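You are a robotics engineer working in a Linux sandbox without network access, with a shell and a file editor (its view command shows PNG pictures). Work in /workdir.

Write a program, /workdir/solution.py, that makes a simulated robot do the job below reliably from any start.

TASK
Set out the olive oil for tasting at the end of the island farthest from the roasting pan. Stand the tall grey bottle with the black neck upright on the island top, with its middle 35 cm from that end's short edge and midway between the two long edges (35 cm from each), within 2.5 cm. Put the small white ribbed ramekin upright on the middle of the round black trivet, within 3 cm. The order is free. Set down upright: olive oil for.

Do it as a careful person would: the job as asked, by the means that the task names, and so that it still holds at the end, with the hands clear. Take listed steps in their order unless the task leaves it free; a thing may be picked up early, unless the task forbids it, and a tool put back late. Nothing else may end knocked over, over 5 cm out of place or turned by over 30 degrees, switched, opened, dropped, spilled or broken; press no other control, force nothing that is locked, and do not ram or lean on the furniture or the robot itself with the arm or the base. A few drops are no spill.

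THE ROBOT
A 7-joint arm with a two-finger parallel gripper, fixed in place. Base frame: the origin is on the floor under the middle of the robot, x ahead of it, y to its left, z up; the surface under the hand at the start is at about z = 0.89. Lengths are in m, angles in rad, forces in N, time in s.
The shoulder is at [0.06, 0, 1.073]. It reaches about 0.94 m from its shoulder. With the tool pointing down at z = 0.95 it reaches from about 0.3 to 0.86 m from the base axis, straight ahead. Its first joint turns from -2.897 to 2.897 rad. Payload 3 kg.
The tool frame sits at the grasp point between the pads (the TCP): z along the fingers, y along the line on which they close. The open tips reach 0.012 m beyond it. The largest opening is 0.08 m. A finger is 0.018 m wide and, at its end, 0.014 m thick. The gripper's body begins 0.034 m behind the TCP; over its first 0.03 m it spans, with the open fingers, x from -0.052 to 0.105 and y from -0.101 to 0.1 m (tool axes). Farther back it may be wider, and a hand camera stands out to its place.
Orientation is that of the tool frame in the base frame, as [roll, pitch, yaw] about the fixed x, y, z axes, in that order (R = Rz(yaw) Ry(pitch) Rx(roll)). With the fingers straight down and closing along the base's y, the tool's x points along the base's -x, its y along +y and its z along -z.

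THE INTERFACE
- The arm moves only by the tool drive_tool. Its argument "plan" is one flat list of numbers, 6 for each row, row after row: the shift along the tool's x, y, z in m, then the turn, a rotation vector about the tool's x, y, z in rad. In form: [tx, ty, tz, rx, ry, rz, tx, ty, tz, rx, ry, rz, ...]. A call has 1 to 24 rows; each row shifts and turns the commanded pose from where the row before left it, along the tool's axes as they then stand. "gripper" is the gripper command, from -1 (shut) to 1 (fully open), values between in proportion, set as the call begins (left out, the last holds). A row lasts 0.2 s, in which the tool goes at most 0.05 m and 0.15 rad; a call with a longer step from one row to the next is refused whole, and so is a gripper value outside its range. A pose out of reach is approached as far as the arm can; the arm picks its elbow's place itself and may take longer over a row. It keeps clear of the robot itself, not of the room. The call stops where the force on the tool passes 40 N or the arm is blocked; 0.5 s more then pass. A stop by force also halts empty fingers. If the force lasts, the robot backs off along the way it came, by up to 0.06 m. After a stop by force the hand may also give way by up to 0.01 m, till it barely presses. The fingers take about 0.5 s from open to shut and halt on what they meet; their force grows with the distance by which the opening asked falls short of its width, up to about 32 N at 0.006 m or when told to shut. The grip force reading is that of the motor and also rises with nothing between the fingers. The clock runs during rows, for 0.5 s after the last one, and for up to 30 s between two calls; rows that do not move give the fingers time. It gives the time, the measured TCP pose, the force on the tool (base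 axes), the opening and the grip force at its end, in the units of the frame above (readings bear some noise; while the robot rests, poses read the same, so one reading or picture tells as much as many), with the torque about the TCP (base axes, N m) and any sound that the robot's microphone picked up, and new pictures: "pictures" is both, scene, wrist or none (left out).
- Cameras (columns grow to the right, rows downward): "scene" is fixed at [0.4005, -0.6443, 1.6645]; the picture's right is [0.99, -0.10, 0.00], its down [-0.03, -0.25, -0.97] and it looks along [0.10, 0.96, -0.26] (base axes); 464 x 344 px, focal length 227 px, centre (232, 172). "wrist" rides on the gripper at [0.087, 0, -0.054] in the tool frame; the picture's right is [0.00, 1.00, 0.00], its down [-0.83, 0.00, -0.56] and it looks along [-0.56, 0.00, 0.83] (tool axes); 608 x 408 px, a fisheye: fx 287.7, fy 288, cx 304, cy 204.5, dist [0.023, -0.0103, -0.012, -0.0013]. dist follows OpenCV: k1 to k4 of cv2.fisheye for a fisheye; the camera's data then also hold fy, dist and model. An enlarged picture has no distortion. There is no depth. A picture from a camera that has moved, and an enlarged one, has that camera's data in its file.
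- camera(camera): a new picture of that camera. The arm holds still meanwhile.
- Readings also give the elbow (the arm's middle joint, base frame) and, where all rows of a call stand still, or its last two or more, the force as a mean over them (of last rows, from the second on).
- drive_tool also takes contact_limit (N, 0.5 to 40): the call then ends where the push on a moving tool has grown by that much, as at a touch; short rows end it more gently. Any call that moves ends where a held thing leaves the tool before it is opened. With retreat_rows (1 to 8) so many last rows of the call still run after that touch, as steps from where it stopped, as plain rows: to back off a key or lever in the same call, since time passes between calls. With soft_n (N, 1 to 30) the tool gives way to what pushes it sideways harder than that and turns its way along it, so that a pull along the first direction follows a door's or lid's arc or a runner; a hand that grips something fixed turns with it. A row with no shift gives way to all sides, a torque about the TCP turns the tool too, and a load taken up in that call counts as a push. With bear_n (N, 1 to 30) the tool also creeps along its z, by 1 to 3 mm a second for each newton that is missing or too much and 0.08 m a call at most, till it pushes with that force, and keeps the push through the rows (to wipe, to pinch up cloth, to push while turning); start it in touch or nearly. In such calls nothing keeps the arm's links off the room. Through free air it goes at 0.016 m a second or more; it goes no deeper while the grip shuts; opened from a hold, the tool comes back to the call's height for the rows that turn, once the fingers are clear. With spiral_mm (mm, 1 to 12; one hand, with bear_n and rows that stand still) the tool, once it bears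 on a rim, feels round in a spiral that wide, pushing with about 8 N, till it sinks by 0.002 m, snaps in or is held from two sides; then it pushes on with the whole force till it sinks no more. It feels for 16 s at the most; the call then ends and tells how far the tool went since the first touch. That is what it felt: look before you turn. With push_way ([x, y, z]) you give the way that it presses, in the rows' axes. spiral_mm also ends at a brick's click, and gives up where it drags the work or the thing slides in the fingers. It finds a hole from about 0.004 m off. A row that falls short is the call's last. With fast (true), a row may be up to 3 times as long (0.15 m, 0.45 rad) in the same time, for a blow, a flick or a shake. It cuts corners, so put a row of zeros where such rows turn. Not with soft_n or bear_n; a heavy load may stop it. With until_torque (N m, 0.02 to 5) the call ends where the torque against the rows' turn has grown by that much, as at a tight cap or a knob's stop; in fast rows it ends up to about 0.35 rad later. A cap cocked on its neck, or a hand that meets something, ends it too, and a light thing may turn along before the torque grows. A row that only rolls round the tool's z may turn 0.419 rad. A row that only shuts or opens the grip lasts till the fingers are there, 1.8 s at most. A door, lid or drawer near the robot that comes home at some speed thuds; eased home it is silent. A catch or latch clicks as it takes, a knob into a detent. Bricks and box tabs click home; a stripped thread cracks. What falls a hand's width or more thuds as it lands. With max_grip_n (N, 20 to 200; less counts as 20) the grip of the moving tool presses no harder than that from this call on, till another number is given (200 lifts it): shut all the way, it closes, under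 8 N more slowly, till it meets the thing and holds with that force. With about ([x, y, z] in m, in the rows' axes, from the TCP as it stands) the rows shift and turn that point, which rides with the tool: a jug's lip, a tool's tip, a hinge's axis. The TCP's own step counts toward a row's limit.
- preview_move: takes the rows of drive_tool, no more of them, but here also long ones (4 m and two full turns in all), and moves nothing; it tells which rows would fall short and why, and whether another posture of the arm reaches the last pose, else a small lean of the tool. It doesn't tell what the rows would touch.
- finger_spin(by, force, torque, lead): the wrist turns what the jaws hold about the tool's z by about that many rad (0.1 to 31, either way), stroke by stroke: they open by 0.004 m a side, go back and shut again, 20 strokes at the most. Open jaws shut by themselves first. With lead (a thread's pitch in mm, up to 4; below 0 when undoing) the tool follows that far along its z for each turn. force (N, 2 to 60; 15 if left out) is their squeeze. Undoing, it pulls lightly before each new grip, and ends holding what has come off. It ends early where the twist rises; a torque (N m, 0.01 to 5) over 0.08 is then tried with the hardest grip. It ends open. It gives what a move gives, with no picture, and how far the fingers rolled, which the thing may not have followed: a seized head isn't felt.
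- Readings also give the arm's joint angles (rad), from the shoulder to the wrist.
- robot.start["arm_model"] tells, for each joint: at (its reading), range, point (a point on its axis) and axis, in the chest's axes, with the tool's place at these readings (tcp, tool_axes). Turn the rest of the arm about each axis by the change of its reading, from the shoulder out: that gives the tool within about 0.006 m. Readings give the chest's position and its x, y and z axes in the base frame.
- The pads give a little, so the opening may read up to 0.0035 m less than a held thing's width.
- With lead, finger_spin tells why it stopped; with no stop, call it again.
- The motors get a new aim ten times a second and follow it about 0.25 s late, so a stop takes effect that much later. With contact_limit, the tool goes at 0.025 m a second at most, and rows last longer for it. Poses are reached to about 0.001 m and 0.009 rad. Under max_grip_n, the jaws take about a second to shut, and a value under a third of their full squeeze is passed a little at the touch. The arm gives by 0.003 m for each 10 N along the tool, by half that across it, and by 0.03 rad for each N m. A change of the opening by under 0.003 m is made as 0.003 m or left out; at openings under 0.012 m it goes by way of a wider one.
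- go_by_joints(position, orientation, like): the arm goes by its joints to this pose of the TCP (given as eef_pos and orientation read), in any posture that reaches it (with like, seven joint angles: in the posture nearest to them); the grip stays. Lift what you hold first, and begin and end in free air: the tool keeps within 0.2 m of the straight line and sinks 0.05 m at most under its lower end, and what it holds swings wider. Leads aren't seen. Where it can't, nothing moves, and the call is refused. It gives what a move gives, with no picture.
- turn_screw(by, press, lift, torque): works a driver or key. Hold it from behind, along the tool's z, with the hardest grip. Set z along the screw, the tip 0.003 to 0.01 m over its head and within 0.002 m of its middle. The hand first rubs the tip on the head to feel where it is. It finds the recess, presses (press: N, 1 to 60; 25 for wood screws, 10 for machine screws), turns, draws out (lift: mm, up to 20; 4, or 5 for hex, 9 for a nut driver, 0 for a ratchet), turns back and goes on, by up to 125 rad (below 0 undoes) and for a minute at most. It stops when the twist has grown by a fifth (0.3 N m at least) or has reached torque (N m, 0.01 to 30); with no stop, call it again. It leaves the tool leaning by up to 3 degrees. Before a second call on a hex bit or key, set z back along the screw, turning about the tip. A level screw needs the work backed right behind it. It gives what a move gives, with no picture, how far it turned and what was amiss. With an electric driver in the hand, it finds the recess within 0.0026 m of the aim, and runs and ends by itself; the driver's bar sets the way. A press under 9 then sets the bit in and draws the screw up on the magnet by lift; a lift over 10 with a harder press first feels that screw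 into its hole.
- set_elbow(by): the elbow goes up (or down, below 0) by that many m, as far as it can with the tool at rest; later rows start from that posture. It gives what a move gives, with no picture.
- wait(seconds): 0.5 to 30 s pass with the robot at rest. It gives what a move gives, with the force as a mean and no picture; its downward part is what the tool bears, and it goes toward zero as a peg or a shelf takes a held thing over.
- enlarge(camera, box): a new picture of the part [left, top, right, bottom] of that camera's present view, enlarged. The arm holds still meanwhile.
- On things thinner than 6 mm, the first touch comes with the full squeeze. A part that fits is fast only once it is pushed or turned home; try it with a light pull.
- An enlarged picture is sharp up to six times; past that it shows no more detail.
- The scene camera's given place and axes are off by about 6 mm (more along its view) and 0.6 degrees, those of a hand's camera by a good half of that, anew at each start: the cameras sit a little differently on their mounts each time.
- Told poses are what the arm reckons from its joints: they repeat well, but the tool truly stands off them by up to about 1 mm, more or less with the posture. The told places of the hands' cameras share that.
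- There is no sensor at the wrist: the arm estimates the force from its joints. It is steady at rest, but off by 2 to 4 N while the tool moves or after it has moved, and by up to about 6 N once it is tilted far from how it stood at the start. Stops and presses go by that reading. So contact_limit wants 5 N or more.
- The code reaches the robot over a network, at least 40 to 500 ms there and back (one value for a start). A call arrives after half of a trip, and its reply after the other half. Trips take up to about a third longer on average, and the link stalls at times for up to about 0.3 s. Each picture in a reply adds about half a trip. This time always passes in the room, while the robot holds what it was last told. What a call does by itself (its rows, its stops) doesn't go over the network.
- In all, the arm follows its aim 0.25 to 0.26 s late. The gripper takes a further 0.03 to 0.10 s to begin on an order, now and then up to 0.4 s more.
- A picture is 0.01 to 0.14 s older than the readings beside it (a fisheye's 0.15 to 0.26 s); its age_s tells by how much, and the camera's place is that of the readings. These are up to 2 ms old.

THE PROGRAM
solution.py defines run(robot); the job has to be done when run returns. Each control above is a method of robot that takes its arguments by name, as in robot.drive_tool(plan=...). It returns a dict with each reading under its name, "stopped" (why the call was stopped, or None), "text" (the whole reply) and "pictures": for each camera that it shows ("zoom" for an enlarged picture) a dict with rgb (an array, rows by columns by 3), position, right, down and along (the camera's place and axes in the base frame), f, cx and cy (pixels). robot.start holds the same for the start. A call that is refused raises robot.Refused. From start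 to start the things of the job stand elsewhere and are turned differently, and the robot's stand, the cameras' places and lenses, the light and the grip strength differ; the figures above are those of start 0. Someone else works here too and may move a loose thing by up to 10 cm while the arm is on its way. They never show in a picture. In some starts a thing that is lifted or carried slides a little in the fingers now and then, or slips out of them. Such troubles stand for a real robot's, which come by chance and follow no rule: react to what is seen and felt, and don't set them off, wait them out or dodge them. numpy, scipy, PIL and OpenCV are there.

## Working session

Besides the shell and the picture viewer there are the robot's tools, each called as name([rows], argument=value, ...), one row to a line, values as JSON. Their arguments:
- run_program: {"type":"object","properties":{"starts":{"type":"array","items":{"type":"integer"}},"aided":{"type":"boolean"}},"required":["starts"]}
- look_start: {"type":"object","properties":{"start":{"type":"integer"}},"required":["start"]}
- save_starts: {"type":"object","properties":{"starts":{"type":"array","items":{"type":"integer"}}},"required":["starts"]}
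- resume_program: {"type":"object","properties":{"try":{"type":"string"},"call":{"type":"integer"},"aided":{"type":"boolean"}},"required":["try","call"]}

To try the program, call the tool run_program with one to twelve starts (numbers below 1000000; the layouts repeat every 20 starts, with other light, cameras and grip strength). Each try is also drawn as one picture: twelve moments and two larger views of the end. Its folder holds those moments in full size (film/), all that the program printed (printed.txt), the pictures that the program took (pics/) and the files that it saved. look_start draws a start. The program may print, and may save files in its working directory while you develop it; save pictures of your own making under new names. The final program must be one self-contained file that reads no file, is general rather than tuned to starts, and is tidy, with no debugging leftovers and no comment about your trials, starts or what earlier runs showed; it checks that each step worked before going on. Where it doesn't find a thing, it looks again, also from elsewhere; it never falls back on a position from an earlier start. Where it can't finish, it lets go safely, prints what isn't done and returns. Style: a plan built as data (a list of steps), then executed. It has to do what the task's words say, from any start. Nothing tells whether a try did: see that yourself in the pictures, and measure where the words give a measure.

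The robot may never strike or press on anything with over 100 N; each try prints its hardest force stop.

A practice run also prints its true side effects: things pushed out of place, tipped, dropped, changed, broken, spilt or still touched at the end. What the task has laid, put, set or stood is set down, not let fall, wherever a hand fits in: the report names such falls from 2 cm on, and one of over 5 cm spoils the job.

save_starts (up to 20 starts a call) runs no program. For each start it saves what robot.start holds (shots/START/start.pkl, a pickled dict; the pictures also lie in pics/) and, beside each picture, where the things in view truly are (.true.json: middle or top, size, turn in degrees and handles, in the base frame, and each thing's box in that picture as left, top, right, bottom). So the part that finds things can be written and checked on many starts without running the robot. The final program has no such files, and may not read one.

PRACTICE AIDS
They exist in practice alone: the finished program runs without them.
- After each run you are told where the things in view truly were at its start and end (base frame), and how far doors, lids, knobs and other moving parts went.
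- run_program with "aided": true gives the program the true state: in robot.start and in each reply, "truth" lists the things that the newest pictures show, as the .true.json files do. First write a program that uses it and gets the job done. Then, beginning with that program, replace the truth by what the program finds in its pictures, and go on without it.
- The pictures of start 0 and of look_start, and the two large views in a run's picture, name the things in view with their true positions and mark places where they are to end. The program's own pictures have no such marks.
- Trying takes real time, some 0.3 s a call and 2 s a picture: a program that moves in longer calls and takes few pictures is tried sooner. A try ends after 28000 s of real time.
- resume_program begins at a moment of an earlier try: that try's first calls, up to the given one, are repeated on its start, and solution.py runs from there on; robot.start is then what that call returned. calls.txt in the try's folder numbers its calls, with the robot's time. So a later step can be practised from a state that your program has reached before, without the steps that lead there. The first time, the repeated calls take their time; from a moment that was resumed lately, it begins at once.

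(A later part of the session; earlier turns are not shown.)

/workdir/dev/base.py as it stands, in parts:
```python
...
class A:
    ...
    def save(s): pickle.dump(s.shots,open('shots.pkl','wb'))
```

```bash
cd /workdir && cat solution.py | sed -n 1,420p
```

```text
"""Sets out the olive oil for tasting.

The hand camera finds the island's end, the bottle, the ramekin and the trivet by matching their
outlines. Each thing is carried just above the surface and watched on the way, so that a slide or
a slip ends with it standing on the top, from where it is taken up anew.

A hand pose is (x, y, z, yaw, lean): yaw turns the downward hand about the vertical, and lean tips
it about the line on which the fingers close. A thing's state is (x, y, height, slope x, slope y):
the middle of its foot, its height over the island top, and how its axis slopes.
"""
from collections import Counter
from dataclasses import dataclass
from itertools import product

import cv2
import numpy as np
from scipy.optimize import least_squares
from scipy.spatial.transform import Rotation

# The island and the job.
TOP = 0.89
ISLAND_WIDTH, TRIM = 0.70, 0.034
INNER = ISLAND_WIDTH / 2 - TRIM
FROM_END = 0.35
TRIVET_HEIGHT = 0.018

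# The robot.
UP = np.array([0.0, 0.0, 1.0])
SHOULDER = np.array([0.06, 0.0, 1.073])
UPPER_ARM, FOREARM = 0.3266, 0.3928
WRIST_BACK, WRIST_SIDE = 0.207, 0.088
HAND_BOXES = np.array([[[-0.052, -0.102, -0.13], [0.04, 0.102, -0.034]],
                       [[0.0, -0.035, -0.11], [0.11, 0.035, -0.034]],
                       [[-0.012, -0.06, -0.034], [0.012, 0.06, 0.012]]])
FINGER_BOXES = (((-0.011, 0.011), (-0.002, 0.018), (-0.012, 0.013)),
                ((-0.012, 0.012), (0.004, 0.028), (-0.022, -0.002)),
                ((-0.013, 0.013), (0.0, 0.032), (-0.045, -0.018)))
# Where a black pad meets its light finger: a landmark that shows how the camera sits on its mount.
PAD_SEAMS = np.array([[[0.009, 0.0093, -0.0058], [0.009, 0.0093, 0.0095]],
                      [[0.009, 0.0084, -0.0058], [-0.009, 0.0084, -0.0058]]])
MOUNT_SPREAD = np.array([0.003] * 3 + [0.005] * 3)
WRIST_TURNS = np.arange(-1.6, 3.3, 0.25)

# The way of working.
HIGH = TOP + 0.36
HOVER, NEAR = 0.11, 0.055
PATIENCE = 15
# Overviews: toward this island point (along, toward the robot), this far out, z, wrist turn and lean.
LOOKOUTS = ((0.7, 0.2, 0.52, 1.34, 0.0, 0.1), (0.7, 0.2, 0.55, 1.36, np.pi, 0.5), (0.25, 0.15, 0.52, 1.36, np.pi, 0.45),
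            (0.35, 0.0, 0.47, 1.38, 0.0, 0.1), (0.5, 0.2, 0.52, 1.32, 1.6, 0.3), (0.5, 0.0, 0.58, 1.30, np.pi, 0.5))


@dataclass(frozen=True)
class Thing:
    """A round thing: its outline, and how it is handled."""
    name: str
    radius: float
    rings: tuple              # (height, radius, arc in degrees from the side that faces the camera)
    sides: tuple              # (from height, to height, radius)
    detail: float             # size of the finest edges worth looking at
    sure: float               # match at which it counts as seen
    faint: float              # ... or as still there, at the place where it is expected
    grip_height: float = 0.0  # where the TCP goes, over the foot
    grip_out: float = 0.0     # ... and out from the axis
    opening: float = 0.0      # of the fingers on the way in and out
    widths: tuple = ()        # least and greatest opening while it is held
    leans: tuple = ()         # of the hand, best first
    lift: float = 0.0         # over the top while carried
    hop: float = 0.0          # carried between two looks
    sway: float = 0.0         # greatest slope while carried
    creep: float = 0.0        # how far it can roll across the pads
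    tolerance: float = 0.0    # from its goal


BOTTLE = Thing("bottle", 0.029,
               rings=((0.002, 0.029, (-80, 80)), (0.209, 0.029, (-130, 130)), (0.231, 0.0147, (-80, 80)),
                      (0.26, 0.0138, (-80, 80)), (0.28, 0.0132, (0, 360))),
               sides=((0.0, 0.209, 0.029), (0.231, 0.26, 0.0143), (0.26, 0.28, 0.013)),
               detail=0.0004, sure=0.33, faint=0.24, grip_height=0.255, opening=0.08, widths=(0.02, 0.035),
               leans=(0.35, 0.5, 0.15), lift=0.015, hop=0.03, sway=0.05, creep=0.004, tolerance=0.012)
RAMEKIN = Thing("ramekin", 0.045,
                rings=((0.0455, 0.0458, (60, 300)), (0.045, 0.0398, (-80, 80)), (0.001, 0.0428, (-50, 50))),
                sides=(), detail=0.0007, sure=0.5, faint=0.3, grip_height=0.031, grip_out=0.041, opening=0.036,
                widths=(0.003, 0.014), leans=(0.3, 0.15, 0.45, 0.0, 0.6), lift=0.018, hop=0.04, sway=0.2,
                creep=0.001, tolerance=0.015)
TRIVET = Thing("trivet", 0.09, rings=((0.013, 0.0895, (0, 360)), (0.016, 0.082, (0, 360))),
               sides=(), detail=0.0012, sure=0.39, faint=0.26)
FOOT = 0.042

# What a carried thing keeps away from, and by how much; beside the bottle the hand needs room too.
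BERTHS = {BOTTLE: ((RAMEKIN, RAMEKIN.radius), (TRIVET, TRIVET.radius)), RAMEKIN: ((BOTTLE, BOTTLE.radius + 0.05),)}

# Matching.
SHIFTS = np.eye(5)[:2]
BLUR = 4.0
TILT_COST = 0.5
TRIM_CELL = 0.008


class Setback(Exception):
    """A step didn't work."""


# ---------------------------------------------------------------- geometry

def length(v):
    return np.linalg.norm(v, axis=-1)


def unit(v):
    return v / (length(v)[..., None] + 1e-12)


def dot(a, b):
    return np.sum(a * b, axis=-1)


def heading(angle):
    return np.stack([np.cos(angle), np.sin(angle)], axis=-1)


def across(angle):
    return heading(angle + np.pi / 2)


def bearing(point):
    return np.arctan2(point[..., 1] - SHOULDER[1], point[..., 0] - SHOULDER[0])


def grid(xs, ys):
    return np.stack(np.meshgrid(xs, ys), axis=-1)


def at_height(xy, height=0.0):
    return np.concatenate([xy, np.full(np.shape(xy)[:-1] + (1,), TOP + height)], axis=-1)


def tool_axes(pose):
    yaw, lean = pose[..., 3], pose[..., 4]
    x = np.stack([-np.cos(yaw) * np.cos(lean), -np.sin(yaw) * np.cos(lean), np.sin(lean)], axis=-1)
    y = np.stack([-np.sin(yaw), np.cos(yaw), 0 * yaw], axis=-1)
    return np.stack([x, y, np.cross(x, y)], axis=-1)


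def raised(pose, by):
    return pose + np.array([0, 0, by, 0, 0])


def sample_path(waypoints, step, turn):
    poses = [waypoints[0]]
    for a, b in zip(waypoints, waypoints[1:]):
        count = max(length(b[:3] - a[:3]) / step, length(b[3:] - a[3:]) / turn, 1)
        poses.extend(np.linspace(a, b, int(np.ceil(count)) + 1)[1:])
    return np.array(poses)


def arm_joints(poses):
    """Where the hand's hub, the wrist and the (raised) elbow are at these poses."""
    along = tool_axes(poses)[..., 2]
    hub = poses[..., :3] - WRIST_BACK * along
    elbow = SHOULDER
    for _ in range(2):
        back = elbow - hub
        wrist = hub + WRIST_SIDE * unit(back - dot(back, along)[..., None] * along)
        span, ahead = length(wrist - SHOULDER)[..., None], unit(wrist - SHOULDER)
        out = np.clip((UPPER_ARM ** 2 - FOREARM ** 2 + span ** 2) / (2 * span), -UPPER_ARM, UPPER_ARM)
        elbow = SHOULDER + out * ahead + np.sqrt(UPPER_ARM ** 2 - out ** 2) * unit(UP - ahead[..., 2:] * ahead)
    return hub, wrist, elbow


def spare_reach(poses):
    return UPPER_ARM + FOREARM - length(arm_joints(poses)[1] - SHOULDER)


def within_reach(pose):
    """The pose, drawn in toward the shoulder as far as the arm's length demands."""
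    pose = pose.copy()
    for _ in range(60):
        if spare_reach(pose) < 0.015:
            pose[:2] -= 0.005 * heading(bearing(pose))
    return pose


def high_road(start, end):
    """The ends of a level way from over start to over end that clears the bottle's top."""
    level = max(HIGH, min(start[2], end[2]))
    return [within_reach(raised(pose, level - pose[2])) for pose in (start, end)]


def bottle_gap(poses, foot):
    """The room between the standing bottle and the hand and forearm at these poses."""
    heights = np.linspace(0.02, 0.27, 11)
    points = at_height(foot[:2]) + heights[:, None] * UP
    axes = tool_axes(poses)
    local = (points - poses[..., None, :3]) @ axes
    gaps = [length(local - np.clip(local, low, high)) for low, high in HAND_BOXES]
    hub, wrist, elbow = arm_joints(poses)
    along = axes[..., 2]
    for a, b, radius in ((hub + 0.08 * along, hub - 0.04 * along, 0.06), (hub, wrist, 0.075), (wrist, elbow, 0.085)):
        a, link = a[..., None, :], (b - a)[..., None, :]
        share = np.clip(dot(points - a, link) / dot(link, link), 0, 1)
        gaps.append(length(points - a - share[..., None] * link) - radius)
    return (np.min(gaps, axis=0) - np.where(heights < 0.22, BOTTLE.radius, 0.015)).min(axis=-1)


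# ---------------------------------------------------------------- the arm

class Arm:
    def __init__(self, robot):
        self.robot = robot
        self.state = robot.start

    @property
    def axes(self):
        return Rotation.from_euler("xyz", self.state["orientation"]).as_matrix()

    @property
    def pose(self):
        """The hand's pose, with the yaw counted within the range of the last joint."""
        position, axes = np.array(self.state["eef_pos"]), self.axes
        middle = bearing(position) + np.pi / 4
        yaw = middle + (np.arctan2(-axes[0, 1], axes[1, 1]) - middle + np.pi) % (2 * np.pi) - np.pi
        return np.array([*position, yaw, np.arctan2(axes[2, 0], -axes[2, 2])])

    @property
    def opening(self):
        return self.state["gripper_width"]

    def rows(self, poses):
        position, axes, rows = self.pose[:3], self.axes, []
        for pose, next_axes in zip(poses, tool_axes(poses)):
            rows += [*(axes.T @ (pose[:3] - position)), *Rotation.from_matrix(axes.T @ next_axes).as_rotvec()]
            position, axes = pose[:3], next_axes
        return [float(value) for value in rows]

    def can_follow(self, waypoints):
        poses = sample_path([self.pose, *waypoints], step=1.0, turn=1.2)[1:]
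        try:
            return "would fall short" not in self.robot.preview_move(plan=self.rows(poses))
        except self.robot.Refused:
            return False

    def move(self, waypoints, step=0.035, turn=0.12, **options):
        """Goes through the waypoints in straight lines, and tells whether it got there."""
        poses = sample_path([self.pose, *waypoints], step, turn)[1:]
        for first in range(0, len(poses), 24):
            part = poses[first:first + 24]
            self.state = self.robot.drive_tool(plan=self.rows(part), **options)
            miss = self.pose - part[-1]
            if self.state["stopped"] or length(miss[:3]) > 0.008 or length(miss[3:]) > 0.06:
                return False
        return True

    def fly(self, pose):
        """Goes to a pose through the free air over everything, by the joints if no straight line will do."""
        if self.can_follow([pose]):
            return self.move([pose])
        orientation = Rotation.from_matrix(tool_axes(pose)).as_euler("xyz")
        self.state = self.robot.go_by_joints(position=pose[:3].tolist(), orientation=orientation.tolist(),
                                             like=self.state["joint angles"])
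        return not self.state["stopped"]

    def feel_down(self, depth):
        """Lowers the hand slowly until it feels a touch, by depth at the most."""
        self.move([raised(self.pose, -depth)], step=0.003, contact_limit=5)

    def set_fingers(self, opening):
        self.state = self.robot.drive_tool(plan=[0.0] * 6, gripper=opening / 0.04 - 1)


# ---------------------------------------------------------------- pictures

def read(image, pixels):
    return cv2.remap(image, pixels.astype(np.float32), None, cv2.INTER_LINEAR)


class View:
    """A picture of the fisheye hand camera. mount is the shared correction of the camera's told place."""

    def __init__(self, picture, mount, arm):
        self.picture, self.mount = picture, mount
        self.tcp, self.tool, self.opening = arm.pose[:3], arm.axes, arm.opening
        self.told_axes = np.stack([picture["right"], picture["down"], picture["along"]], axis=1)
        self.focal = np.array([picture["f"], picture["fy"]])
        self.middle = np.array([picture["cx"], picture["cy"]]) - 0.5
        self.rgb = cv2.GaussianBlur(picture["rgb"].astype(np.float32), (0, 0), 0.8)
        self.clear = np.zeros(self.rgb.shape[:2], np.float32)
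        self.crests, self.fields = {}, {}
        self.mask_hand()

    def distort(self, angle):
        k, square = self.picture["dist"], angle * angle
        return angle * (1 + square * (k[0] + square * (k[1] + square * (k[2] + square * k[3]))))

    def placed(self, mount=None):
        mount = self.mount if mount is None else mount
        return (self.picture["position"] + self.told_axes @ mount[:3],
                self.told_axes @ Rotation.from_rotvec(mount[3:]).as_matrix())

    def project(self, points, mount=None):
        position, axes = self.placed(mount)
        local = (points - position) @ axes
        sideways = np.hypot(local[..., 0], local[..., 1]) + 1e-9
        scale = self.distort(np.minimum(np.arctan2(sideways, local[..., 2]), 1.4)) / sideways
        return self.middle + self.focal * local[..., :2] * scale[..., None]

    def on_top(self, pixels, mount):
        """Where the rays through these pixels meet the island top."""
        position, axes = self.placed(mount)
        flat, angles = (pixels - self.middle) / self.focal, np.linspace(0, 1.3, 200)
        angle = np.interp(length(flat), self.distort(angles), angles)[..., None]
        rays = np.concatenate([unit(flat) * np.sin(angle), np.cos(angle)], axis=-1) @ axes.T
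        return (position + rays * (TOP - position[2]) / rays[..., 2:])[..., :2]

    def on_finger(self, side, points):
        """Where points are that are given in tool axes, with y counted outward from that finger's face."""
        return self.tcp + ((np.asarray(points) + [0, self.opening / 2, 0]) * [1, side, 1]) @ self.tool.T

    def sample(self, image, points):
        return read(image, self.project(points))

    def hide(self, points):
        """Leaves out what these points enclose in the picture."""
        cv2.fillConvexPoly(self.clear, cv2.convexHull(self.project(points).astype(np.int32)), 0)
        self.fields.clear()

    def hide_thing(self, thing, state):
        foot, axis = state[:3] + TOP * UP, unit(np.append(state[3:], 1.0))
        circle = np.cross(axis, np.pad(heading(np.linspace(0, 2 * np.pi, 24)), ((0, 0), (0, 1))))
        self.hide(np.vstack([foot + height * axis + (radius + 0.004) * circle for height, radius, _ in thing.rings]))

    def mask_hand(self):
        height, width = self.clear.shape
        cv2.circle(self.clear, (width // 2, height // 2), width // 2 - 10, 1, -1)
        self.clear[:3] = self.clear[-3:] = 0
        for side, box in product((-1, 1), FINGER_BOXES):
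            self.hide(self.on_finger(side, list(product(*box))))
        body = self.tcp + np.array([[0.018, y, -0.032] for y in np.linspace(-0.13, 0.13, 21)]) @ self.tool.T
        cv2.fillPoly(self.clear, [np.vstack([self.project(body), [[width, height], [0, height]]]).astype(np.int32)], 0)

    def edge_crests(self, scale):
        """Thinned edges as (cos, sin) of twice their direction, nearly free of their contrast."""
        if scale not in self.crests:
            tone = np.log(cv2.GaussianBlur(self.picture["rgb"].astype(np.float32), (0, 0), 0.8 * scale) + 15)
            gx, gy = cv2.Sobel(tone, cv2.CV_32F, 1, 0), cv2.Sobel(tone, cv2.CV_32F, 0, 1)
            energy, cos2, sin2 = dot(gx, gx) + dot(gy, gy), dot(gx, gx) - dot(gy, gy), 2 * dot(gx, gy)
            pixels = grid(np.arange(energy.shape[1]), np.arange(energy.shape[0]))
            normal = heading(np.arctan2(sin2, cos2) / 2)
            beside = read(energy, pixels - normal), read(energy, pixels + normal)
            weight = (energy >= np.maximum(*beside)) / (energy + 6 * np.median(energy[self.clear > 0]) + 1e-9)
            self.crests[scale] = np.dstack([cos2 * weight, sin2 * weight]).astype(np.float32)
        return self.crests[scale]

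    def edge_field(self, scale, blur):
        if (scale, blur) not in self.fields:
            edges = cv2.GaussianBlur(self.edge_crests(scale) * self.clear[..., None], (0, 0), scale * blur)
            self.fields[scale, blur] = np.dstack([2.2 * scale * blur * edges, self.clear])
        return self.fields[scale, blur]


# ---------------------------------------------------------------- finding the island

@dataclass
class Island:
    """The middle of the short edge in reach, and the way that the island runs from there."""
    end: np.ndarray
    angle: float

    def to_base(self, local):
        return self.end + np.asarray(local) @ np.stack([heading(self.angle), across(self.angle)])

    def to_local(self, xy):
        return (xy - self.end) @ np.stack([heading(self.angle), across(self.angle)], axis=1)


def lookouts(island):
    side = np.sign(island.to_local(SHOULDER[:2])[1])
    return [(np.clip(bearing(island.to_base([along, side * over])), -1.25, 1.25), *stance)
            for along, over, *stance in LOOKOUTS]


def trim_step(view, points, inward):
    """How clearly the wooden trim gives way to the dark top at these points, going inward."""
    sides = [at_height(points + shift * inward) for shift in (-0.007, 0.007)]
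    outer, inner = (view.sample(view.rgb, side) for side in sides)
    seen = np.minimum(*(view.sample(view.clear, side) for side in sides)) > 0.99
    warmer = (outer[..., 0] - outer[..., 2]) - (inner[..., 0] - inner[..., 2])
    return warmer / (outer[..., 0] + 20) * (outer[..., 0] > 1.4 * inner[..., 0]) * seen


def trim_points(view):
    """Points that look like the trim's inner edge, each with its inward normal."""
    plane = SHOULDER[:2] + grid(*[np.arange(-1.2, 1.2, TRIM_CELL)] * 2)
    flat = view.sample(view.rgb, at_height(plane))
    warmth = cv2.GaussianBlur(flat[..., 0] - flat[..., 2], (0, 0), 1)
    inward = -unit(np.dstack([cv2.Sobel(warmth, cv2.CV_32F, 1, 0), cv2.Sobel(warmth, cv2.CV_32F, 0, 1)]))
    return np.dstack([plane, inward])[trim_step(view, plane, inward) > 0.25]


def true_end(views, island, long_edges):
    """Whether the long edges are seen to stop at this end, and to run farther from it than the island is wide."""
    beyond = at_height(island.to_base(grid(np.arange(-0.2, -0.02, 0.01), [-INNER, INNER])))
    in_view = sum(np.sum(view.sample(view.clear, beyond) > 0.99) for view in views)
    along = island.to_local(long_edges)[:, 0]
    return in_view >= 12 and np.sum(along < -0.02) < 0.3 * in_view and np.sum(along > ISLAND_WIDTH + 0.05) >= 12


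def rough_island(views):
    """Lets the trim's edge points vote for the two long edges, then for the short one; None if one is missing."""
    points, normals = np.hsplit(np.vstack([trim_points(view) for view in views]), 2)
    bins = TRIM_CELL * np.arange(-200, 201)
    offsets = bins[:-1] + TRIM_CELL / 2

    def votes(way, inset):
        return np.convolve(np.histogram(points[normals @ way > 0.97] @ way - inset, bins)[0], [1, 1, 1], "same")

    angles = np.radians(np.arange(0, 180, 0.5))
    both_long = np.array([votes(across(angle), -INNER) * votes(-across(angle), -INNER)[::-1] for angle in angles])
    if both_long.max() < 1000:
        return None
```

```bash
cd /workdir && sed -n 420,990p solution.py
```

```text
        return None
    row, column = np.unravel_index(np.argmax(both_long), both_long.shape)
    sideways, middle = across(angles[row]), offsets[column]
    aside = points @ sideways - middle
    facing_in = np.sign(aside) * (normals @ sideways) < -0.97
    long_edges = points[facing_in & (np.abs(np.abs(aside) - INNER) < 2 * TRIM_CELL)]
    points, normals = points[np.abs(aside) < INNER], normals[np.abs(aside) < INNER]
    ends = [(count, Island(offset * heading(angle) + middle * sideways, angle))
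            for angle in (angles[row], angles[row] + np.pi)
            for count, offset in zip(votes(heading(angle), TRIM), offsets) if count > 25]
    ends.sort(key=lambda end: -end[0])
    return next((island for _, island in ends if true_end(views, island, long_edges)), None)


def trim_marks(view, island):
    """Pixels on the trim's inner edge, each with its place and normal on the island and its uncertainty."""
    lengthwise, crosswise = np.arange(0.06, 1.2, 0.015), np.arange(-0.29, 0.3, 0.012)
    local = np.vstack([grid(lengthwise, [-INNER])[0], grid(lengthwise, [INNER])[0], grid([TRIM], crosswise)[:, 0]])
    inward = np.repeat([[0, 1], [0, -1], [1, 0]], [len(lengthwise)] * 2 + [len(crosswise)], axis=0)
    lines = island.to_base(local[:, None] + np.arange(-0.025, 0.025, 0.0005)[:, None] * inward[:, None])
    normal = island.to_base(inward) - island.end
    red = cv2.GaussianBlur(view.sample(view.rgb, at_height(lines))[..., 0], (0, 0), 3, sigmaY=0.01)
    fall = -np.gradient(red, axis=1) * (trim_step(view, lines, normal[:, None]) > 0.2)
    peak = fall.max(axis=1)
    weights = np.clip(fall - 0.6 * peak[:, None], 0, None) + 1e-9
    found = (weights[..., None] * lines).sum(axis=1) / weights.sum(axis=1)[:, None]
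    pixels = view.project(at_height(found))
    along, over = (view.project(at_height(found + 0.002 * way)) - pixels for way in (normal[:, ::-1] * [1, -1], normal))
    pixel_size = 0.002 / (np.abs(dot(over, unit(along)[:, ::-1] * [1, -1])) + 1e-6)
    keep = peak > 0
    return pixels[keep], local[keep], inward[keep], np.hypot(0.003, 3 * pixel_size[keep])


def pad_mark(view, side):
    """The corner of the seam between a black pad and its light finger, and the pixel that shows it."""
    seams = view.on_finger(side, np.linspace(PAD_SEAMS[:, 0], PAD_SEAMS[:, 1], 12))
    shifts = grid(*[np.arange(-32, 32.1, 0.5)] * 2).reshape(-1, 1, 2)
    pixels, tone = view.project(seams).reshape(-1, 2) + shifts, view.rgb.mean(axis=-1) + 15
    light, dark = (read(tone, pixels + [out * side, 0]) for out in (1.2, -1.2))
    contrast = np.sqrt(np.clip(1 - dark / light, 0, None)).mean(axis=1)
    return seams[0, 0], pixels[np.argmax(contrast), 0]


def fit_island(views, island, mount):
    """Fits the island's edges, the finger pads and the camera's mounting error; returns island and mount."""
    trims = [(view, *trim_marks(view, island)) for view in views]
    pads = [(view, *pad_mark(view, side)) for view, side in product(views, (-1, 1))]

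    def misfit(x):
        trial = Island(x[:2], x[2])
        off_trims = [dot(trial.to_local(view.on_top(pixels, x[3:])) - local, inward) / spread
                     for view, pixels, local, inward, spread in trims]
        off_pads = [view.project(corner, x[3:]) - pixel for view, corner, pixel in pads]
        return np.concatenate([x[3:] / MOUNT_SPREAD, *off_trims, *off_pads])

    x = least_squares(misfit, [*island.end, island.angle, *mount], loss="soft_l1", f_scale=0.5, x_scale=0.01).x
    return Island(x[:2], x[2]), x[3:]


class Clutter:
    """The other things on this end of the island: whatever is bright from most sides.

    The roasting pan, with its vegetables, would show as a large patch of strong colour.
    """
    CELL = 0.005

    def __init__(self, views, island):
        self.island = island
        local = grid(np.arange(0, 1.2, self.CELL), np.arange(-0.35, 0.35, self.CELL))
        points = at_height(island.to_base(local), 0.035)
        inside = (local[..., 0] > TRIM + 0.025) & (np.abs(local[..., 1]) < INNER - 0.025)
        seen, bright, gaudy = np.zeros((3,) + inside.shape)
        for view in views:
            colour, clear = view.sample(view.rgb, points), inside & (view.sample(view.clear, points) > 0.99)
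            if clear.any():
                value = colour.max(axis=-1)
                light = clear & (value > 1.6 * np.median(value[clear]))
                seen, bright = seen + clear, bright + light
                gaudy += light & (colour.min(axis=-1) < 0.5 * value)
        taken = ((bright >= 2) & (bright > 0.6 * seen)).astype(np.uint8)
        taken = cv2.morphologyEx(taken, cv2.MORPH_OPEN, np.ones((2, 2)))
        self.distances = cv2.distanceTransform(1 - taken, cv2.DIST_L2, 5) * self.CELL
        this_end = (local[..., 0] < 0.8) & (np.abs(local[..., 1]) < 0.25)
        self.holds_pan = np.sum((gaudy > 0.5 * seen) & this_end) * self.CELL ** 2 > 0.025

    def distance(self, xy):
        cells = np.rint((self.island.to_local(xy) + [0, 0.35]) / self.CELL).astype(int)
        cells = np.clip(cells, 0, np.array(self.distances.shape[::-1]) - 1)
        return self.distances[cells[..., 1], cells[..., 0]]


# ---------------------------------------------------------------- finding the things

def outline(thing, states, eye):
    """The lines that the thing shows to a camera at eye, for each of the states."""
    foot = (states[:, :3] + TOP * UP)[:, None]
    axis = unit(np.column_stack([states[:, 3:], np.ones(len(states))]))[:, None]
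    to_eye = eye - foot - dot(eye - foot, axis)[..., None] * axis
    front = unit(to_eye)
    side = np.cross(axis, front)

    def point(height, radius, angle):
        return foot + height * axis + radius * (np.cos(angle) * front + np.sin(angle) * side)

    lines = []
    for height, radius, (start, end) in thing.rings:
        angles = np.radians(np.linspace(start, end, 2 + (end - start) // (12 if radius > 0.035 else 25)))
        lines.append(point(height, radius, angles[:, None]))
    for low, high, radius in thing.sides:
        heights = np.linspace(low, high, 3 + int((high - low) / 0.025))[:, None]
        graze = np.arccos(np.minimum(radius / length(to_eye)[..., None], 1))
        lines += [point(heights, radius, graze), point(heights, radius, -graze)]
    return lines


def match(view, thing, states, scale, blur):
    """For each state, the shares of its outline that lie on edges and that are in view."""
    field = view.edge_field(scale, blur)
    agree, seen, total = 0, 0, 0
    for line in outline(thing, states, view.placed()[0]):
        pixels = view.project(line)
        step = np.diff(pixels, axis=1)
        found = read(field, pixels[:, 1:] - step / 2)
        weight = np.sqrt(length(step))
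        tx, ty = np.moveaxis(unit(step), -1, 0)
        agree = agree + dot(weight, (ty * ty - tx * tx) * found[..., 0] - 2 * tx * ty * found[..., 1])
        seen, total = seen + dot(weight, found[..., 2]), total + weight.sum(axis=-1)
    return np.array([agree, seen]) / (total + 1e-9)


def score(views, thing, states, blur):
    agree, seen = 0, 0
    centre = states[:, :3].mean(axis=0) + (TOP + thing.grip_height) * UP
    for view in views:
        scale = int(np.clip(round(thing.detail * view.focal[0] / length(centre - view.placed()[0])), 1, 4))
        shares = np.hstack([match(view, thing, states[k:k + 4000], scale, blur) for k in range(0, len(states), 4000)])
        agree, seen = agree + shares[0], seen + shares[1]
    return agree / (seen + 0.25)


def refine(views, thing, state, moves):
    """The best match within the given rows of moves from state, and its score."""
    offsets = np.random.default_rng(0).uniform(-1, 1, (10 * 4 ** len(moves), len(moves))) @ moves
    offsets[0] = 0
    for size, share in ((1.0, 1.0), (0.55, 0.7), (0.3, 0.5), (0.15, 0.4), (0.07, 0.4)):
        states = state + size * offsets
        scores = score(views, thing, states, share * BLUR)
        best = np.argmax(scores - TILT_COST * length(states[:, 3:]))
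        state = states[best]
    return state, scores[best]


def search(views, thing, states):
    """The best match among and near these states, and its score."""
    scores, found = score(views, thing, states, BLUR), []
    for _ in range(6):
        best = states[np.argmax(scores)]
        found.append(refine(views, thing, best, 0.004 * SHIFTS))
        scores[length(states[:, :2] - best[:2]) < 0.012] = -1
    return max(found, key=lambda pair: pair[1])


# ---------------------------------------------------------------- holding a thing

def lowest(thing, state):
    return state[2] - thing.radius * length(state[3:])


@dataclass
class Hold:
    """A way to hold a thing: the hand's yaw where it is taken up and put down, and its foot's place from the TCP."""
    thing: Thing
    lean: float
    yaws: np.ndarray
    aside: float
    ahead: float = 0.0

    def offset(self, yaw):
        return np.append(self.ahead * heading(yaw) + self.aside * across(yaw), -self.thing.grip_height)

    def pose_for(self, state, yaw):
        tilt = Rotation.from_rotvec([-state[4], state[3], 0])
        return np.array([*(state[:3] + TOP * UP - tilt.apply(self.offset(yaw))), yaw, self.lean])

    def poses_along(self, route):
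        return [self.pose_for(state, yaw) for state, yaw in zip(route, np.linspace(*self.yaws, len(route)))]

    def state_at(self, pose):
        return np.array([*(pose[:3] + self.offset(pose[3]) - TOP * UP), 0, 0])

    def settle(self, view, pose):
        """Notes where the thing has come to sit between the shut fingers."""
        state, _ = refine([view], self.thing, self.state_at(pose), 0.007 * SHIFTS)
        self.ahead, self.aside = dot(state[:2] - pose[:2], np.array([heading(pose[3]), across(pose[3])]))

    def measure(self, view, pose):
        """The held thing's state, how far it has slid down, and how well that matches the picture."""
        offset, unslid = self.offset(pose[3]), self.state_at(pose)
        swings = [np.array([*np.cross(spin, offset), *np.cross(spin, UP)[:2]]) for spin in 0.13 * np.eye(3)[:2]]
        down, creep = np.array([0, 0, -0.01, 0, 0]), np.pad(self.thing.creep * heading(pose[3]), (0, 3))
        fits = []
        for depth in range(3):
            state, quality = refine([view], self.thing, unslid + depth * down, np.array([down / 2, creep, *swings]))
            slide = unslid[2] - state[2] - offset[:2] @ state[3:]
            fits.append((quality - TILT_COST * length(state[3:]) - 8 * np.clip(slide, 0, 0.01), state, slide, quality))
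        return max(fits, key=lambda fit: fit[0])[1:]


def rate_holds(thing, route, places):
    """Ways to hold the thing along the route as (lean, aside, first yaw, last yaw), their merit and their room."""
    asides = sorted({thing.grip_out, -thing.grip_out})
    ways = np.array(list(product(thing.leans, asides, WRIST_TURNS, WRIST_TURNS)))
    lean_rank = np.array([thing.leans.index(lean) for lean in ways[:, 0]])
    merit = -0.01 * np.abs(ways[:, 2:] - np.pi).sum(axis=1) - 0.015 * lean_rank
    ways[:, 2:] += bearing(route[[0, -1]])
    picks = np.unique(np.linspace(0, len(route) - 1, 10).astype(int))
    yaws = np.linspace(ways[:, 2], ways[:, 3], len(route))[picks]
    xy = route[picks, None, :2] - ways[:, 1:2] * across(yaws)
    poses = np.dstack([at_height(xy, thing.grip_height + TRIVET_HEIGHT), yaws, ways[:, 0] + 0 * yaws])
    room = np.full(len(ways), np.inf)
    if thing is not BOTTLE:
        room = np.min([bottle_gap(stage, places[BOTTLE]) for stage in poses], axis=0)
    high_side = ways[:, 1] * dot(across(yaws[0]), places[thing][3:])
    merit += 3 * np.minimum(room, 0.08) + 10 * np.minimum(spare_reach(poses).min(axis=0), 0.04)
    merit += 10 * high_side - 0.02 * np.abs(ways[:, 2] - ways[:, 3]) - (room < 0.005)
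    return ways, merit, room


# ---------------------------------------------------------------- the job

class Job:
    def __init__(self, robot):
        self.robot, self.arm = robot, Arm(robot)
        self.mount = np.zeros(6)
        self.island = self.clutter = None
        self.overviews = []
        self.lost = True
        self.leniency = 0.0
        self.places = {}
        self.route = self.hold = None
        self.at_hand = None
        self.tried_yaws = []
        self.alarms = 0
        self.done = False

    # What is known.

    def goal(self, thing):
        if thing is BOTTLE:
            return np.array([*self.island.to_base([FROM_END, 0]), 0, 0, 0])
        return np.array([*self.places[TRIVET][:2], TRIVET_HEIGHT, 0, 0])

    def in_place(self, thing):
        known = thing in self.places and (thing is BOTTLE or TRIVET in self.places)
        return known and length(self.places[thing][:2] - self.goal(thing)[:2]) < thing.tolerance

    def resting(self, thing, xy):
        """The states in which the thing would rest at these places; the ramekin may be on the trivet or its edge."""
        states = np.pad(xy, ((0, 0), (0, 3)))
        if thing is RAMEKIN and TRIVET in self.places:
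            away = xy - self.places[TRIVET][:2]
            beyond = length(away) - TRIVET.radius + 0.003
            slope = (beyond > 0) * (beyond < FOOT) * TRIVET_HEIGHT / (np.abs(beyond) + FOOT)
            states[:, 2] = np.where(beyond > 0, slope * FOOT, TRIVET_HEIGHT)
            states[:, 3:] = slope[:, None] * unit(away)
        return states

    def find_route(self, thing, places):
        """The states, a hop apart, on a short way to the goal that stays over free parts of the top."""
        start, goal = places[thing][:2], self.goal(thing)[:2]
        vias = self.island.to_base(grid(np.arange(0.06, 1.0, 0.02), np.arange(-0.3, 0.31, 0.02))).reshape(-1, 2)
        reach = length(np.array([start, goal]) - SHOULDER[:2]).max() + 0.04
        vias = np.vstack([(start + goal) / 2, vias[length(vias - SHOULDER[:2]) < reach]])
        cost = 0
        for end in (start, goal):
            points = np.linspace(vias, end, 25)
            local = self.island.to_local(points)
            rooms = [self.clutter.distance(points), local[..., 0], ISLAND_WIDTH / 2 - np.abs(local[..., 1])]
            rooms += [length(points - places[other][:2]) - berth for other, berth in BERTHS[thing]]
            squeeze = np.clip(1 - (np.array(rooms) - thing.radius) / 0.04, 0, None)
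            cost = cost + length(vias - end) * (1 + 6 * (squeeze ** 2).sum(axis=0).mean(axis=0))
        corners = np.pad([start, vias[np.argmin(cost)], goal], ((0, 0), (0, 3)))
        route = sample_path(corners, thing.hop, 1.0)
        over_trivet = (thing is RAMEKIN) & (length(route[:, :2] - goal) < 0.24)
        route[:, 2] = np.where(over_trivet, TRIVET_HEIGHT + 0.014, thing.lift)
        return route

    def ramekin_room(self, places):
        _, merit, room = rate_holds(RAMEKIN, self.find_route(RAMEKIN, places), places)
        return room[np.argmax(merit)]

    def order(self):
        """The things still to be moved: the bottle first, unless the other order leaves more room."""
        things = [thing for thing in (BOTTLE, RAMEKIN) if not self.in_place(thing)]
        if len(things) == 2:
            passing = length(self.find_route(BOTTLE, self.places)[:, :2] - self.places[RAMEKIN][:2]).min()
            room = min(passing - BOTTLE.radius - RAMEKIN.radius,
                       self.ramekin_room({**self.places, BOTTLE: self.goal(BOTTLE)}))
            if room < 0.045 and room < self.ramekin_room(self.places):
                things.reverse()
        return things

    # Looking.

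    def look(self):
        return View(self.robot.camera(camera="wrist")["pictures"]["wrist"], self.mount, self.arm)

    def look_from(self, way, out, z, turn, lean):
        self.travel(np.array([*(SHOULDER[:2] + out * heading(way)), z, way + turn, lean]))
        self.robot.wait(seconds=0.5)
        return self.look()

    def spot(self, thing):
        """Finds the thing near where it was last seen, and tells how far it is from there."""
        view, before = self.look(), self.places.pop(thing)
        nearby = before[:2] + grid(*[np.arange(-0.115, 0.116, 0.005)] * 2).reshape(-1, 2)
        state, quality = search([view], thing, self.resting(thing, nearby))
        shift = length(state[:2] - before[:2])
        if quality < (thing.faint if shift < 0.012 else thing.sure):
            raise Setback(f"the {thing.name} isn't to be seen where it was")
        self.places[thing] = state
        self.watch_others(view, thing)
        return shift

    def watch_others(self, view, thing):
        """Gives up the place of any other thing that the view shows to be empty."""
        view.hide_thing(thing, self.places[thing])
        for other, state in self.places.items():
            in_view = other is not thing and match(view, other, state[None], 1, 2.5)[1, 0] > 0.45
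            if in_view and self.alarms < 4 and refine([view], other, state, 0.005 * SHIFTS)[1] < other.faint:
                self.alarms += 1
                del self.places[other]
                raise Setback(f"the {other.name} is no longer at its place")

    def holding(self):
        low, high = self.at_hand.widths
        return low < self.arm.opening < high

    def check_hold(self, thing):
        if not self.holding():
            raise Setback("it has slipped out of the fingers")
        view = self.look()
        state, slide, quality = self.hold.measure(view, self.arm.pose)
        self.places[thing] = state
        if slide > 0.007 or length(state[3:]) > thing.sway or quality < thing.faint:
            raise Setback("it has shifted in the fingers")
        self.watch_others(view, thing)

    # Moving the empty hand.

    def travel(self, pose, to_thing=None):
        """Goes straight to a pose close by, and over everything to any other."""
        here = self.arm.pose
        close = length(pose[:3] - here[:3]) < 0.15 and BOTTLE in self.places
        if not close or bottle_gap(sample_path([here, pose], 0.02, 0.2), self.places[BOTTLE]).min() < 0.03:
            up, over = high_road(here, pose)
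            self.arm.move([up])
            if self.arm.pose[2] < HIGH - 0.03 or not self.arm.fly(over):
                raise Setback("the arm's way is blocked")
            if to_thing and pose[2] < HIGH - 0.02 and self.spot(to_thing) > 0.02:
                raise Setback("it has been moved")
        if not self.arm.move([pose]) and to_thing:
            raise Setback("the hand can't get over it")

    def choose_hold(self, thing):
        """The best hold that the arm can keep along the route, rather from a side that hasn't just failed."""
        ways, merit, room = rate_holds(thing, self.route, self.places)
        for yaw in self.tried_yaws:
            merit -= 0.03 * (np.abs(ways[:, 2] - yaw) < 0.6)
        for _ in range(12):
            best = np.argmax(merit)
            hold = Hold(thing, ways[best, 0], ways[best, 2:], ways[best, 1])
            grasp, carried = hold.pose_for(self.places[thing], hold.yaws[0]), hold.poses_along(self.route)
            path = [*high_road(self.arm.pose, grasp), grasp, *carried[::4], carried[-1],
                    raised(carried[-1], -0.02), raised(carried[-1], NEAR)]
            if room[best] > 0 and self.arm.can_follow(path):
                self.tried_yaws.append(hold.yaws[0])
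                return hold
            merit[np.all(np.abs(ways - ways[best]) < [0.01, 0.01, 0.6, 0.6], axis=1)] -= 1
        del self.places[thing]
        raise Setback("there is no way to take it from here")

    # The steps.

    def find_island(self):
        """Looks round until the island's end shows, and takes it once the overviews bear it out."""
        start, views = bearing(self.arm.pose), [self.look()]
        for way in sorted(np.linspace(-1.65, 1.65, 7), key=lambda way: abs(way - start)):
            views.append(self.look_from(way, 0.47, 1.38, 0.0, 0.1))
            if guess := rough_island(views):
                views += [self.look_from(*lookout) for lookout in lookouts(guess)[:3]]
                island = rough_island(views)
                if island and length(island.end - guess.end) < 0.05:
                    break
        else:
            raise Setback("the island's end isn't in sight")
        for _ in range(3):
            island, self.mount[:] = fit_island(views, island, self.mount)
        self.island, self.overviews, self.lost = island, views, False

    def find_things(self):
        """Searches the whole top within reach, from one more lookout as long as something is missing."""
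        views, self.overviews, self.places = self.overviews, [], {}
        further = lookouts(self.island)[3:]
        views = views or [self.look_from(*lookout) for lookout in lookouts(self.island)[:3]]
        spots = self.island.to_base(grid(np.arange(0.02, 1.2, 0.005), np.arange(-0.33, 0.331, 0.005))).reshape(-1, 2)
        spots = spots[length(spots - SHOULDER[:2]) < 1.0]
        missing = [TRIVET, RAMEKIN, BOTTLE]
        while True:
            for thing in list(missing):
                state, quality = search(views, thing, self.resting(thing, spots))
                if quality >= thing.sure * (1 - self.leniency):
                    self.places[thing] = state
                    missing.remove(thing)
            if not missing:
                break
            if not further:
                self.lost, self.leniency = True, min(self.leniency + 0.06, 0.18)
                raise Setback("not found: " + ", ".join(thing.name for thing in missing))
            views = [*views[-2:], self.look_from(*further.pop(0))]
        for view, (thing, state) in product(views, self.places.items()):
            view.hide_thing(thing, state)
        self.clutter = Clutter(views, self.island)
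        if self.clutter.holds_pan:
            self.places, self.lost = {}, True
            raise Setback("the roasting pan is at the only end within reach")

    def approach(self, thing):
        """Brings the open fingers just over the thing, and makes sure that it stays where it is."""
        self.route = self.find_route(thing, self.places)
        self.hold = self.choose_hold(thing)
        self.arm.set_fingers(thing.opening)
        self.travel(raised(self.hold.pose_for(self.places[thing], self.hold.yaws[0]), HOVER), to_thing=thing)
        for looks in range(5):
            shift = self.spot(thing)
            if looks and shift < 0.003:
                return
            if shift > 0.02:
                raise Setback("it has been moved")
            if not self.arm.move([raised(self.hold.pose_for(self.places[thing], self.hold.yaws[0]), NEAR)], step=0.02):
                raise Setback("the hand can't get over it")
        raise Setback("it doesn't stand still")

    def grasp(self, thing):
        self.at_hand = thing
        if not self.arm.move([self.hold.pose_for(self.places[thing], self.hold.yaws[0])], step=0.005, contact_limit=6):
            raise Setback("the fingers met something on the way down")
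        if self.spot(thing) > 0.007:
            raise Setback("it has been moved")
        self.arm.set_fingers(0.0)
        if not self.holding():
            raise Setback("the fingers have missed it")
        self.hold.settle(self.look(), self.arm.pose)
        self.tried_yaws.clear()

    def lift(self, thing):
        self.arm.move([raised(self.arm.pose, self.route[0, 2] - self.places[thing][2])], step=0.004)
        self.check_hold(thing)

    def carry(self, thing):
        for pose in self.hold.poses_along(self.route)[1:]:
            for _ in range(2):
                arrived = self.arm.move([pose], step=0.005, turn=0.04, contact_limit=6)
                self.check_hold(thing)
                if arrived:
                    break
            else:
                raise Setback("something is in its way")

    def leave_trivet_edge(self, state):
        """Takes the held ramekin to where it will stand level, if it hangs over the trivet's edge."""
        away = state[:2] - self.places[TRIVET][:2]
        if 0.065 < length(away) < 0.145:
            inward = length(away) < 0.12
            lifted = raised(self.arm.pose, inward * np.clip(TRIVET_HEIGHT + 0.007 - lowest(RAMEKIN, state), 0, 0.03))
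            shift = (0.04 if inward else 0.15) * unit(away) - away
            self.arm.move([lifted], step=0.004)
            self.arm.move([lifted + np.pad(shift, (0, 3))], step=0.005, contact_limit=6)

    def set_down(self, thing):
        """Lowers the held thing until it stands, upright, on what is under it."""
        if thing is RAMEKIN and TRIVET in self.places and self.holding():
            self.leave_trivet_edge(self.places[thing])
        lowered = False
        for _ in range(4):
            if not self.holding():
                return
            state, _, quality = self.hold.measure(self.look(), self.arm.pose)
            leaning = thing is BOTTLE and quality > thing.sure and length(state[3:]) > 0.035
            if lowered and not leaning and lowest(thing, state) < self.resting(thing, state[None, :2])[0, 2] + 0.005:
                break
            if leaning:
                self.arm.move([self.arm.pose - thing.grip_height * np.pad(state[3:], (0, 3))], step=0.004)
            self.arm.feel_down(self.hold.state_at(self.arm.pose)[2] + 0.004)
            lowered = True

    def release(self, thing):
        self.arm.set_fingers(thing.opening)
        self.places[thing] = self.hold.state_at(self.arm.pose)
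        if self.arm.opening < thing.opening - 0.008:
            raise Setback("the fingers don't open")
        self.arm.move([raised(self.arm.pose, NEAR + 0.005)], step=0.012)
        self.at_hand = None
        self.spot(thing)

    def confirm(self, thing):
        if not self.in_place(thing):
            raise Setback("it stands off its place")

    def review(self):
        self.find_things()
        for thing in (BOTTLE, RAMEKIN):
            if not self.in_place(thing):
                raise Setback(f"the {thing.name} stands off its place")
        self.done = True


# ---------------------------------------------------------------- the plan

@dataclass(frozen=True)
class Step:
    action: str
    things: tuple = ()

    def __str__(self):
        return " ".join([self.action.replace("_", " "), *(thing.name for thing in self.things)])


HANDLING = ("approach", "grasp", "lift", "carry", "set_down", "release", "confirm")


def letting_go(job):
    return [Step(action, (job.at_hand,)) for action in ("set_down", "release") if job.at_hand]


def make_plan(job):
    """The steps that are left, as far as they follow from what is known."""
    if job.at_hand:
        return letting_go(job)
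    if job.lost:
        return [Step("find_island"), Step("find_things")]
    if len(job.places) < 3:
        return [Step("find_things")]
    return [Step(action, (thing,)) for thing in job.order() for action in HANDLING] + [Step("review")]


def execute(job, plan):
    """Runs the steps in turn, and returns the first one that doesn't work, if any."""
    for step in plan:
        try:
            getattr(job, step.action)(*step.things)
        except (Setback, job.robot.Refused) as trouble:
            print(f"{step}: {trouble}")
            return step
    return None


def run(robot):
    job, failures = Job(robot), Counter()
    while not job.done and max(failures.values(), default=0) < PATIENCE:
        if failed := execute(job, make_plan(job)):
            failures[failed] += 1
    execute(job, letting_go(job))
    for thing, place in ((BOTTLE, "at its place on the island"), (RAMEKIN, "on the middle of the trivet")):
        print(f"{'Done' if job.in_place(thing) else 'Not done'}: the {thing.name} {place}.")
```

```bash
cd /workdir && python3 - <<'E'
from PIL import Image, ImageDraw
sets={104:[114,116,118,122,126,129],105:[68,71,73,81,89,96],107:[90,92,94,99,108,116]}
W,H=456,306
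out=Image.new('RGB',(W*3,H*6))
r=0
for s,ks in sets.items():
    for i,k in enumerate(ks):
        im=Image.open(f'runs/016_start{s}/pics/{k:03d}_wrist.png').convert('RGB').resize((W,H))
        ImageDraw.Draw(im).text((4,4),f'{s} call {k}',fill=(255,255,0))
        out.paste(im,((i%3)*W,(r+i//3)*H))
    r+=2
out.save('/tmp/lost_check.png')
E
ls runs/016_start104; sed -n 108,132p runs/016_start104/calls.txt | cut -c1-200
```

```text
calls.txt
film
film.png
pics
printed.txt
solution.py
108 148.1 s drive_tool
109 148.4 s camera
110 150.1 s drive_tool
111 150.4 s camera
112 152.6 s drive_tool
113 152.9 s camera
114 155.7 s drive_tool
115 156.1 s camera
116 158.8 s drive_tool
117 159.2 s camera
118 161.9 s drive_tool
119 162.3 s camera
120 165.1 s drive_tool
121 165.4 s camera
122 168.2 s drive_tool
123 168.6 s camera
124 171.6 s drive_tool
125 172.0 s camera
126 174.8 s drive_tool
127 175.1 s camera
128 177.9 s drive_tool
129 178.2 s camera
130 181.3 s drive_tool
131 181.6 s camera
132 184.4 s drive_tool
```

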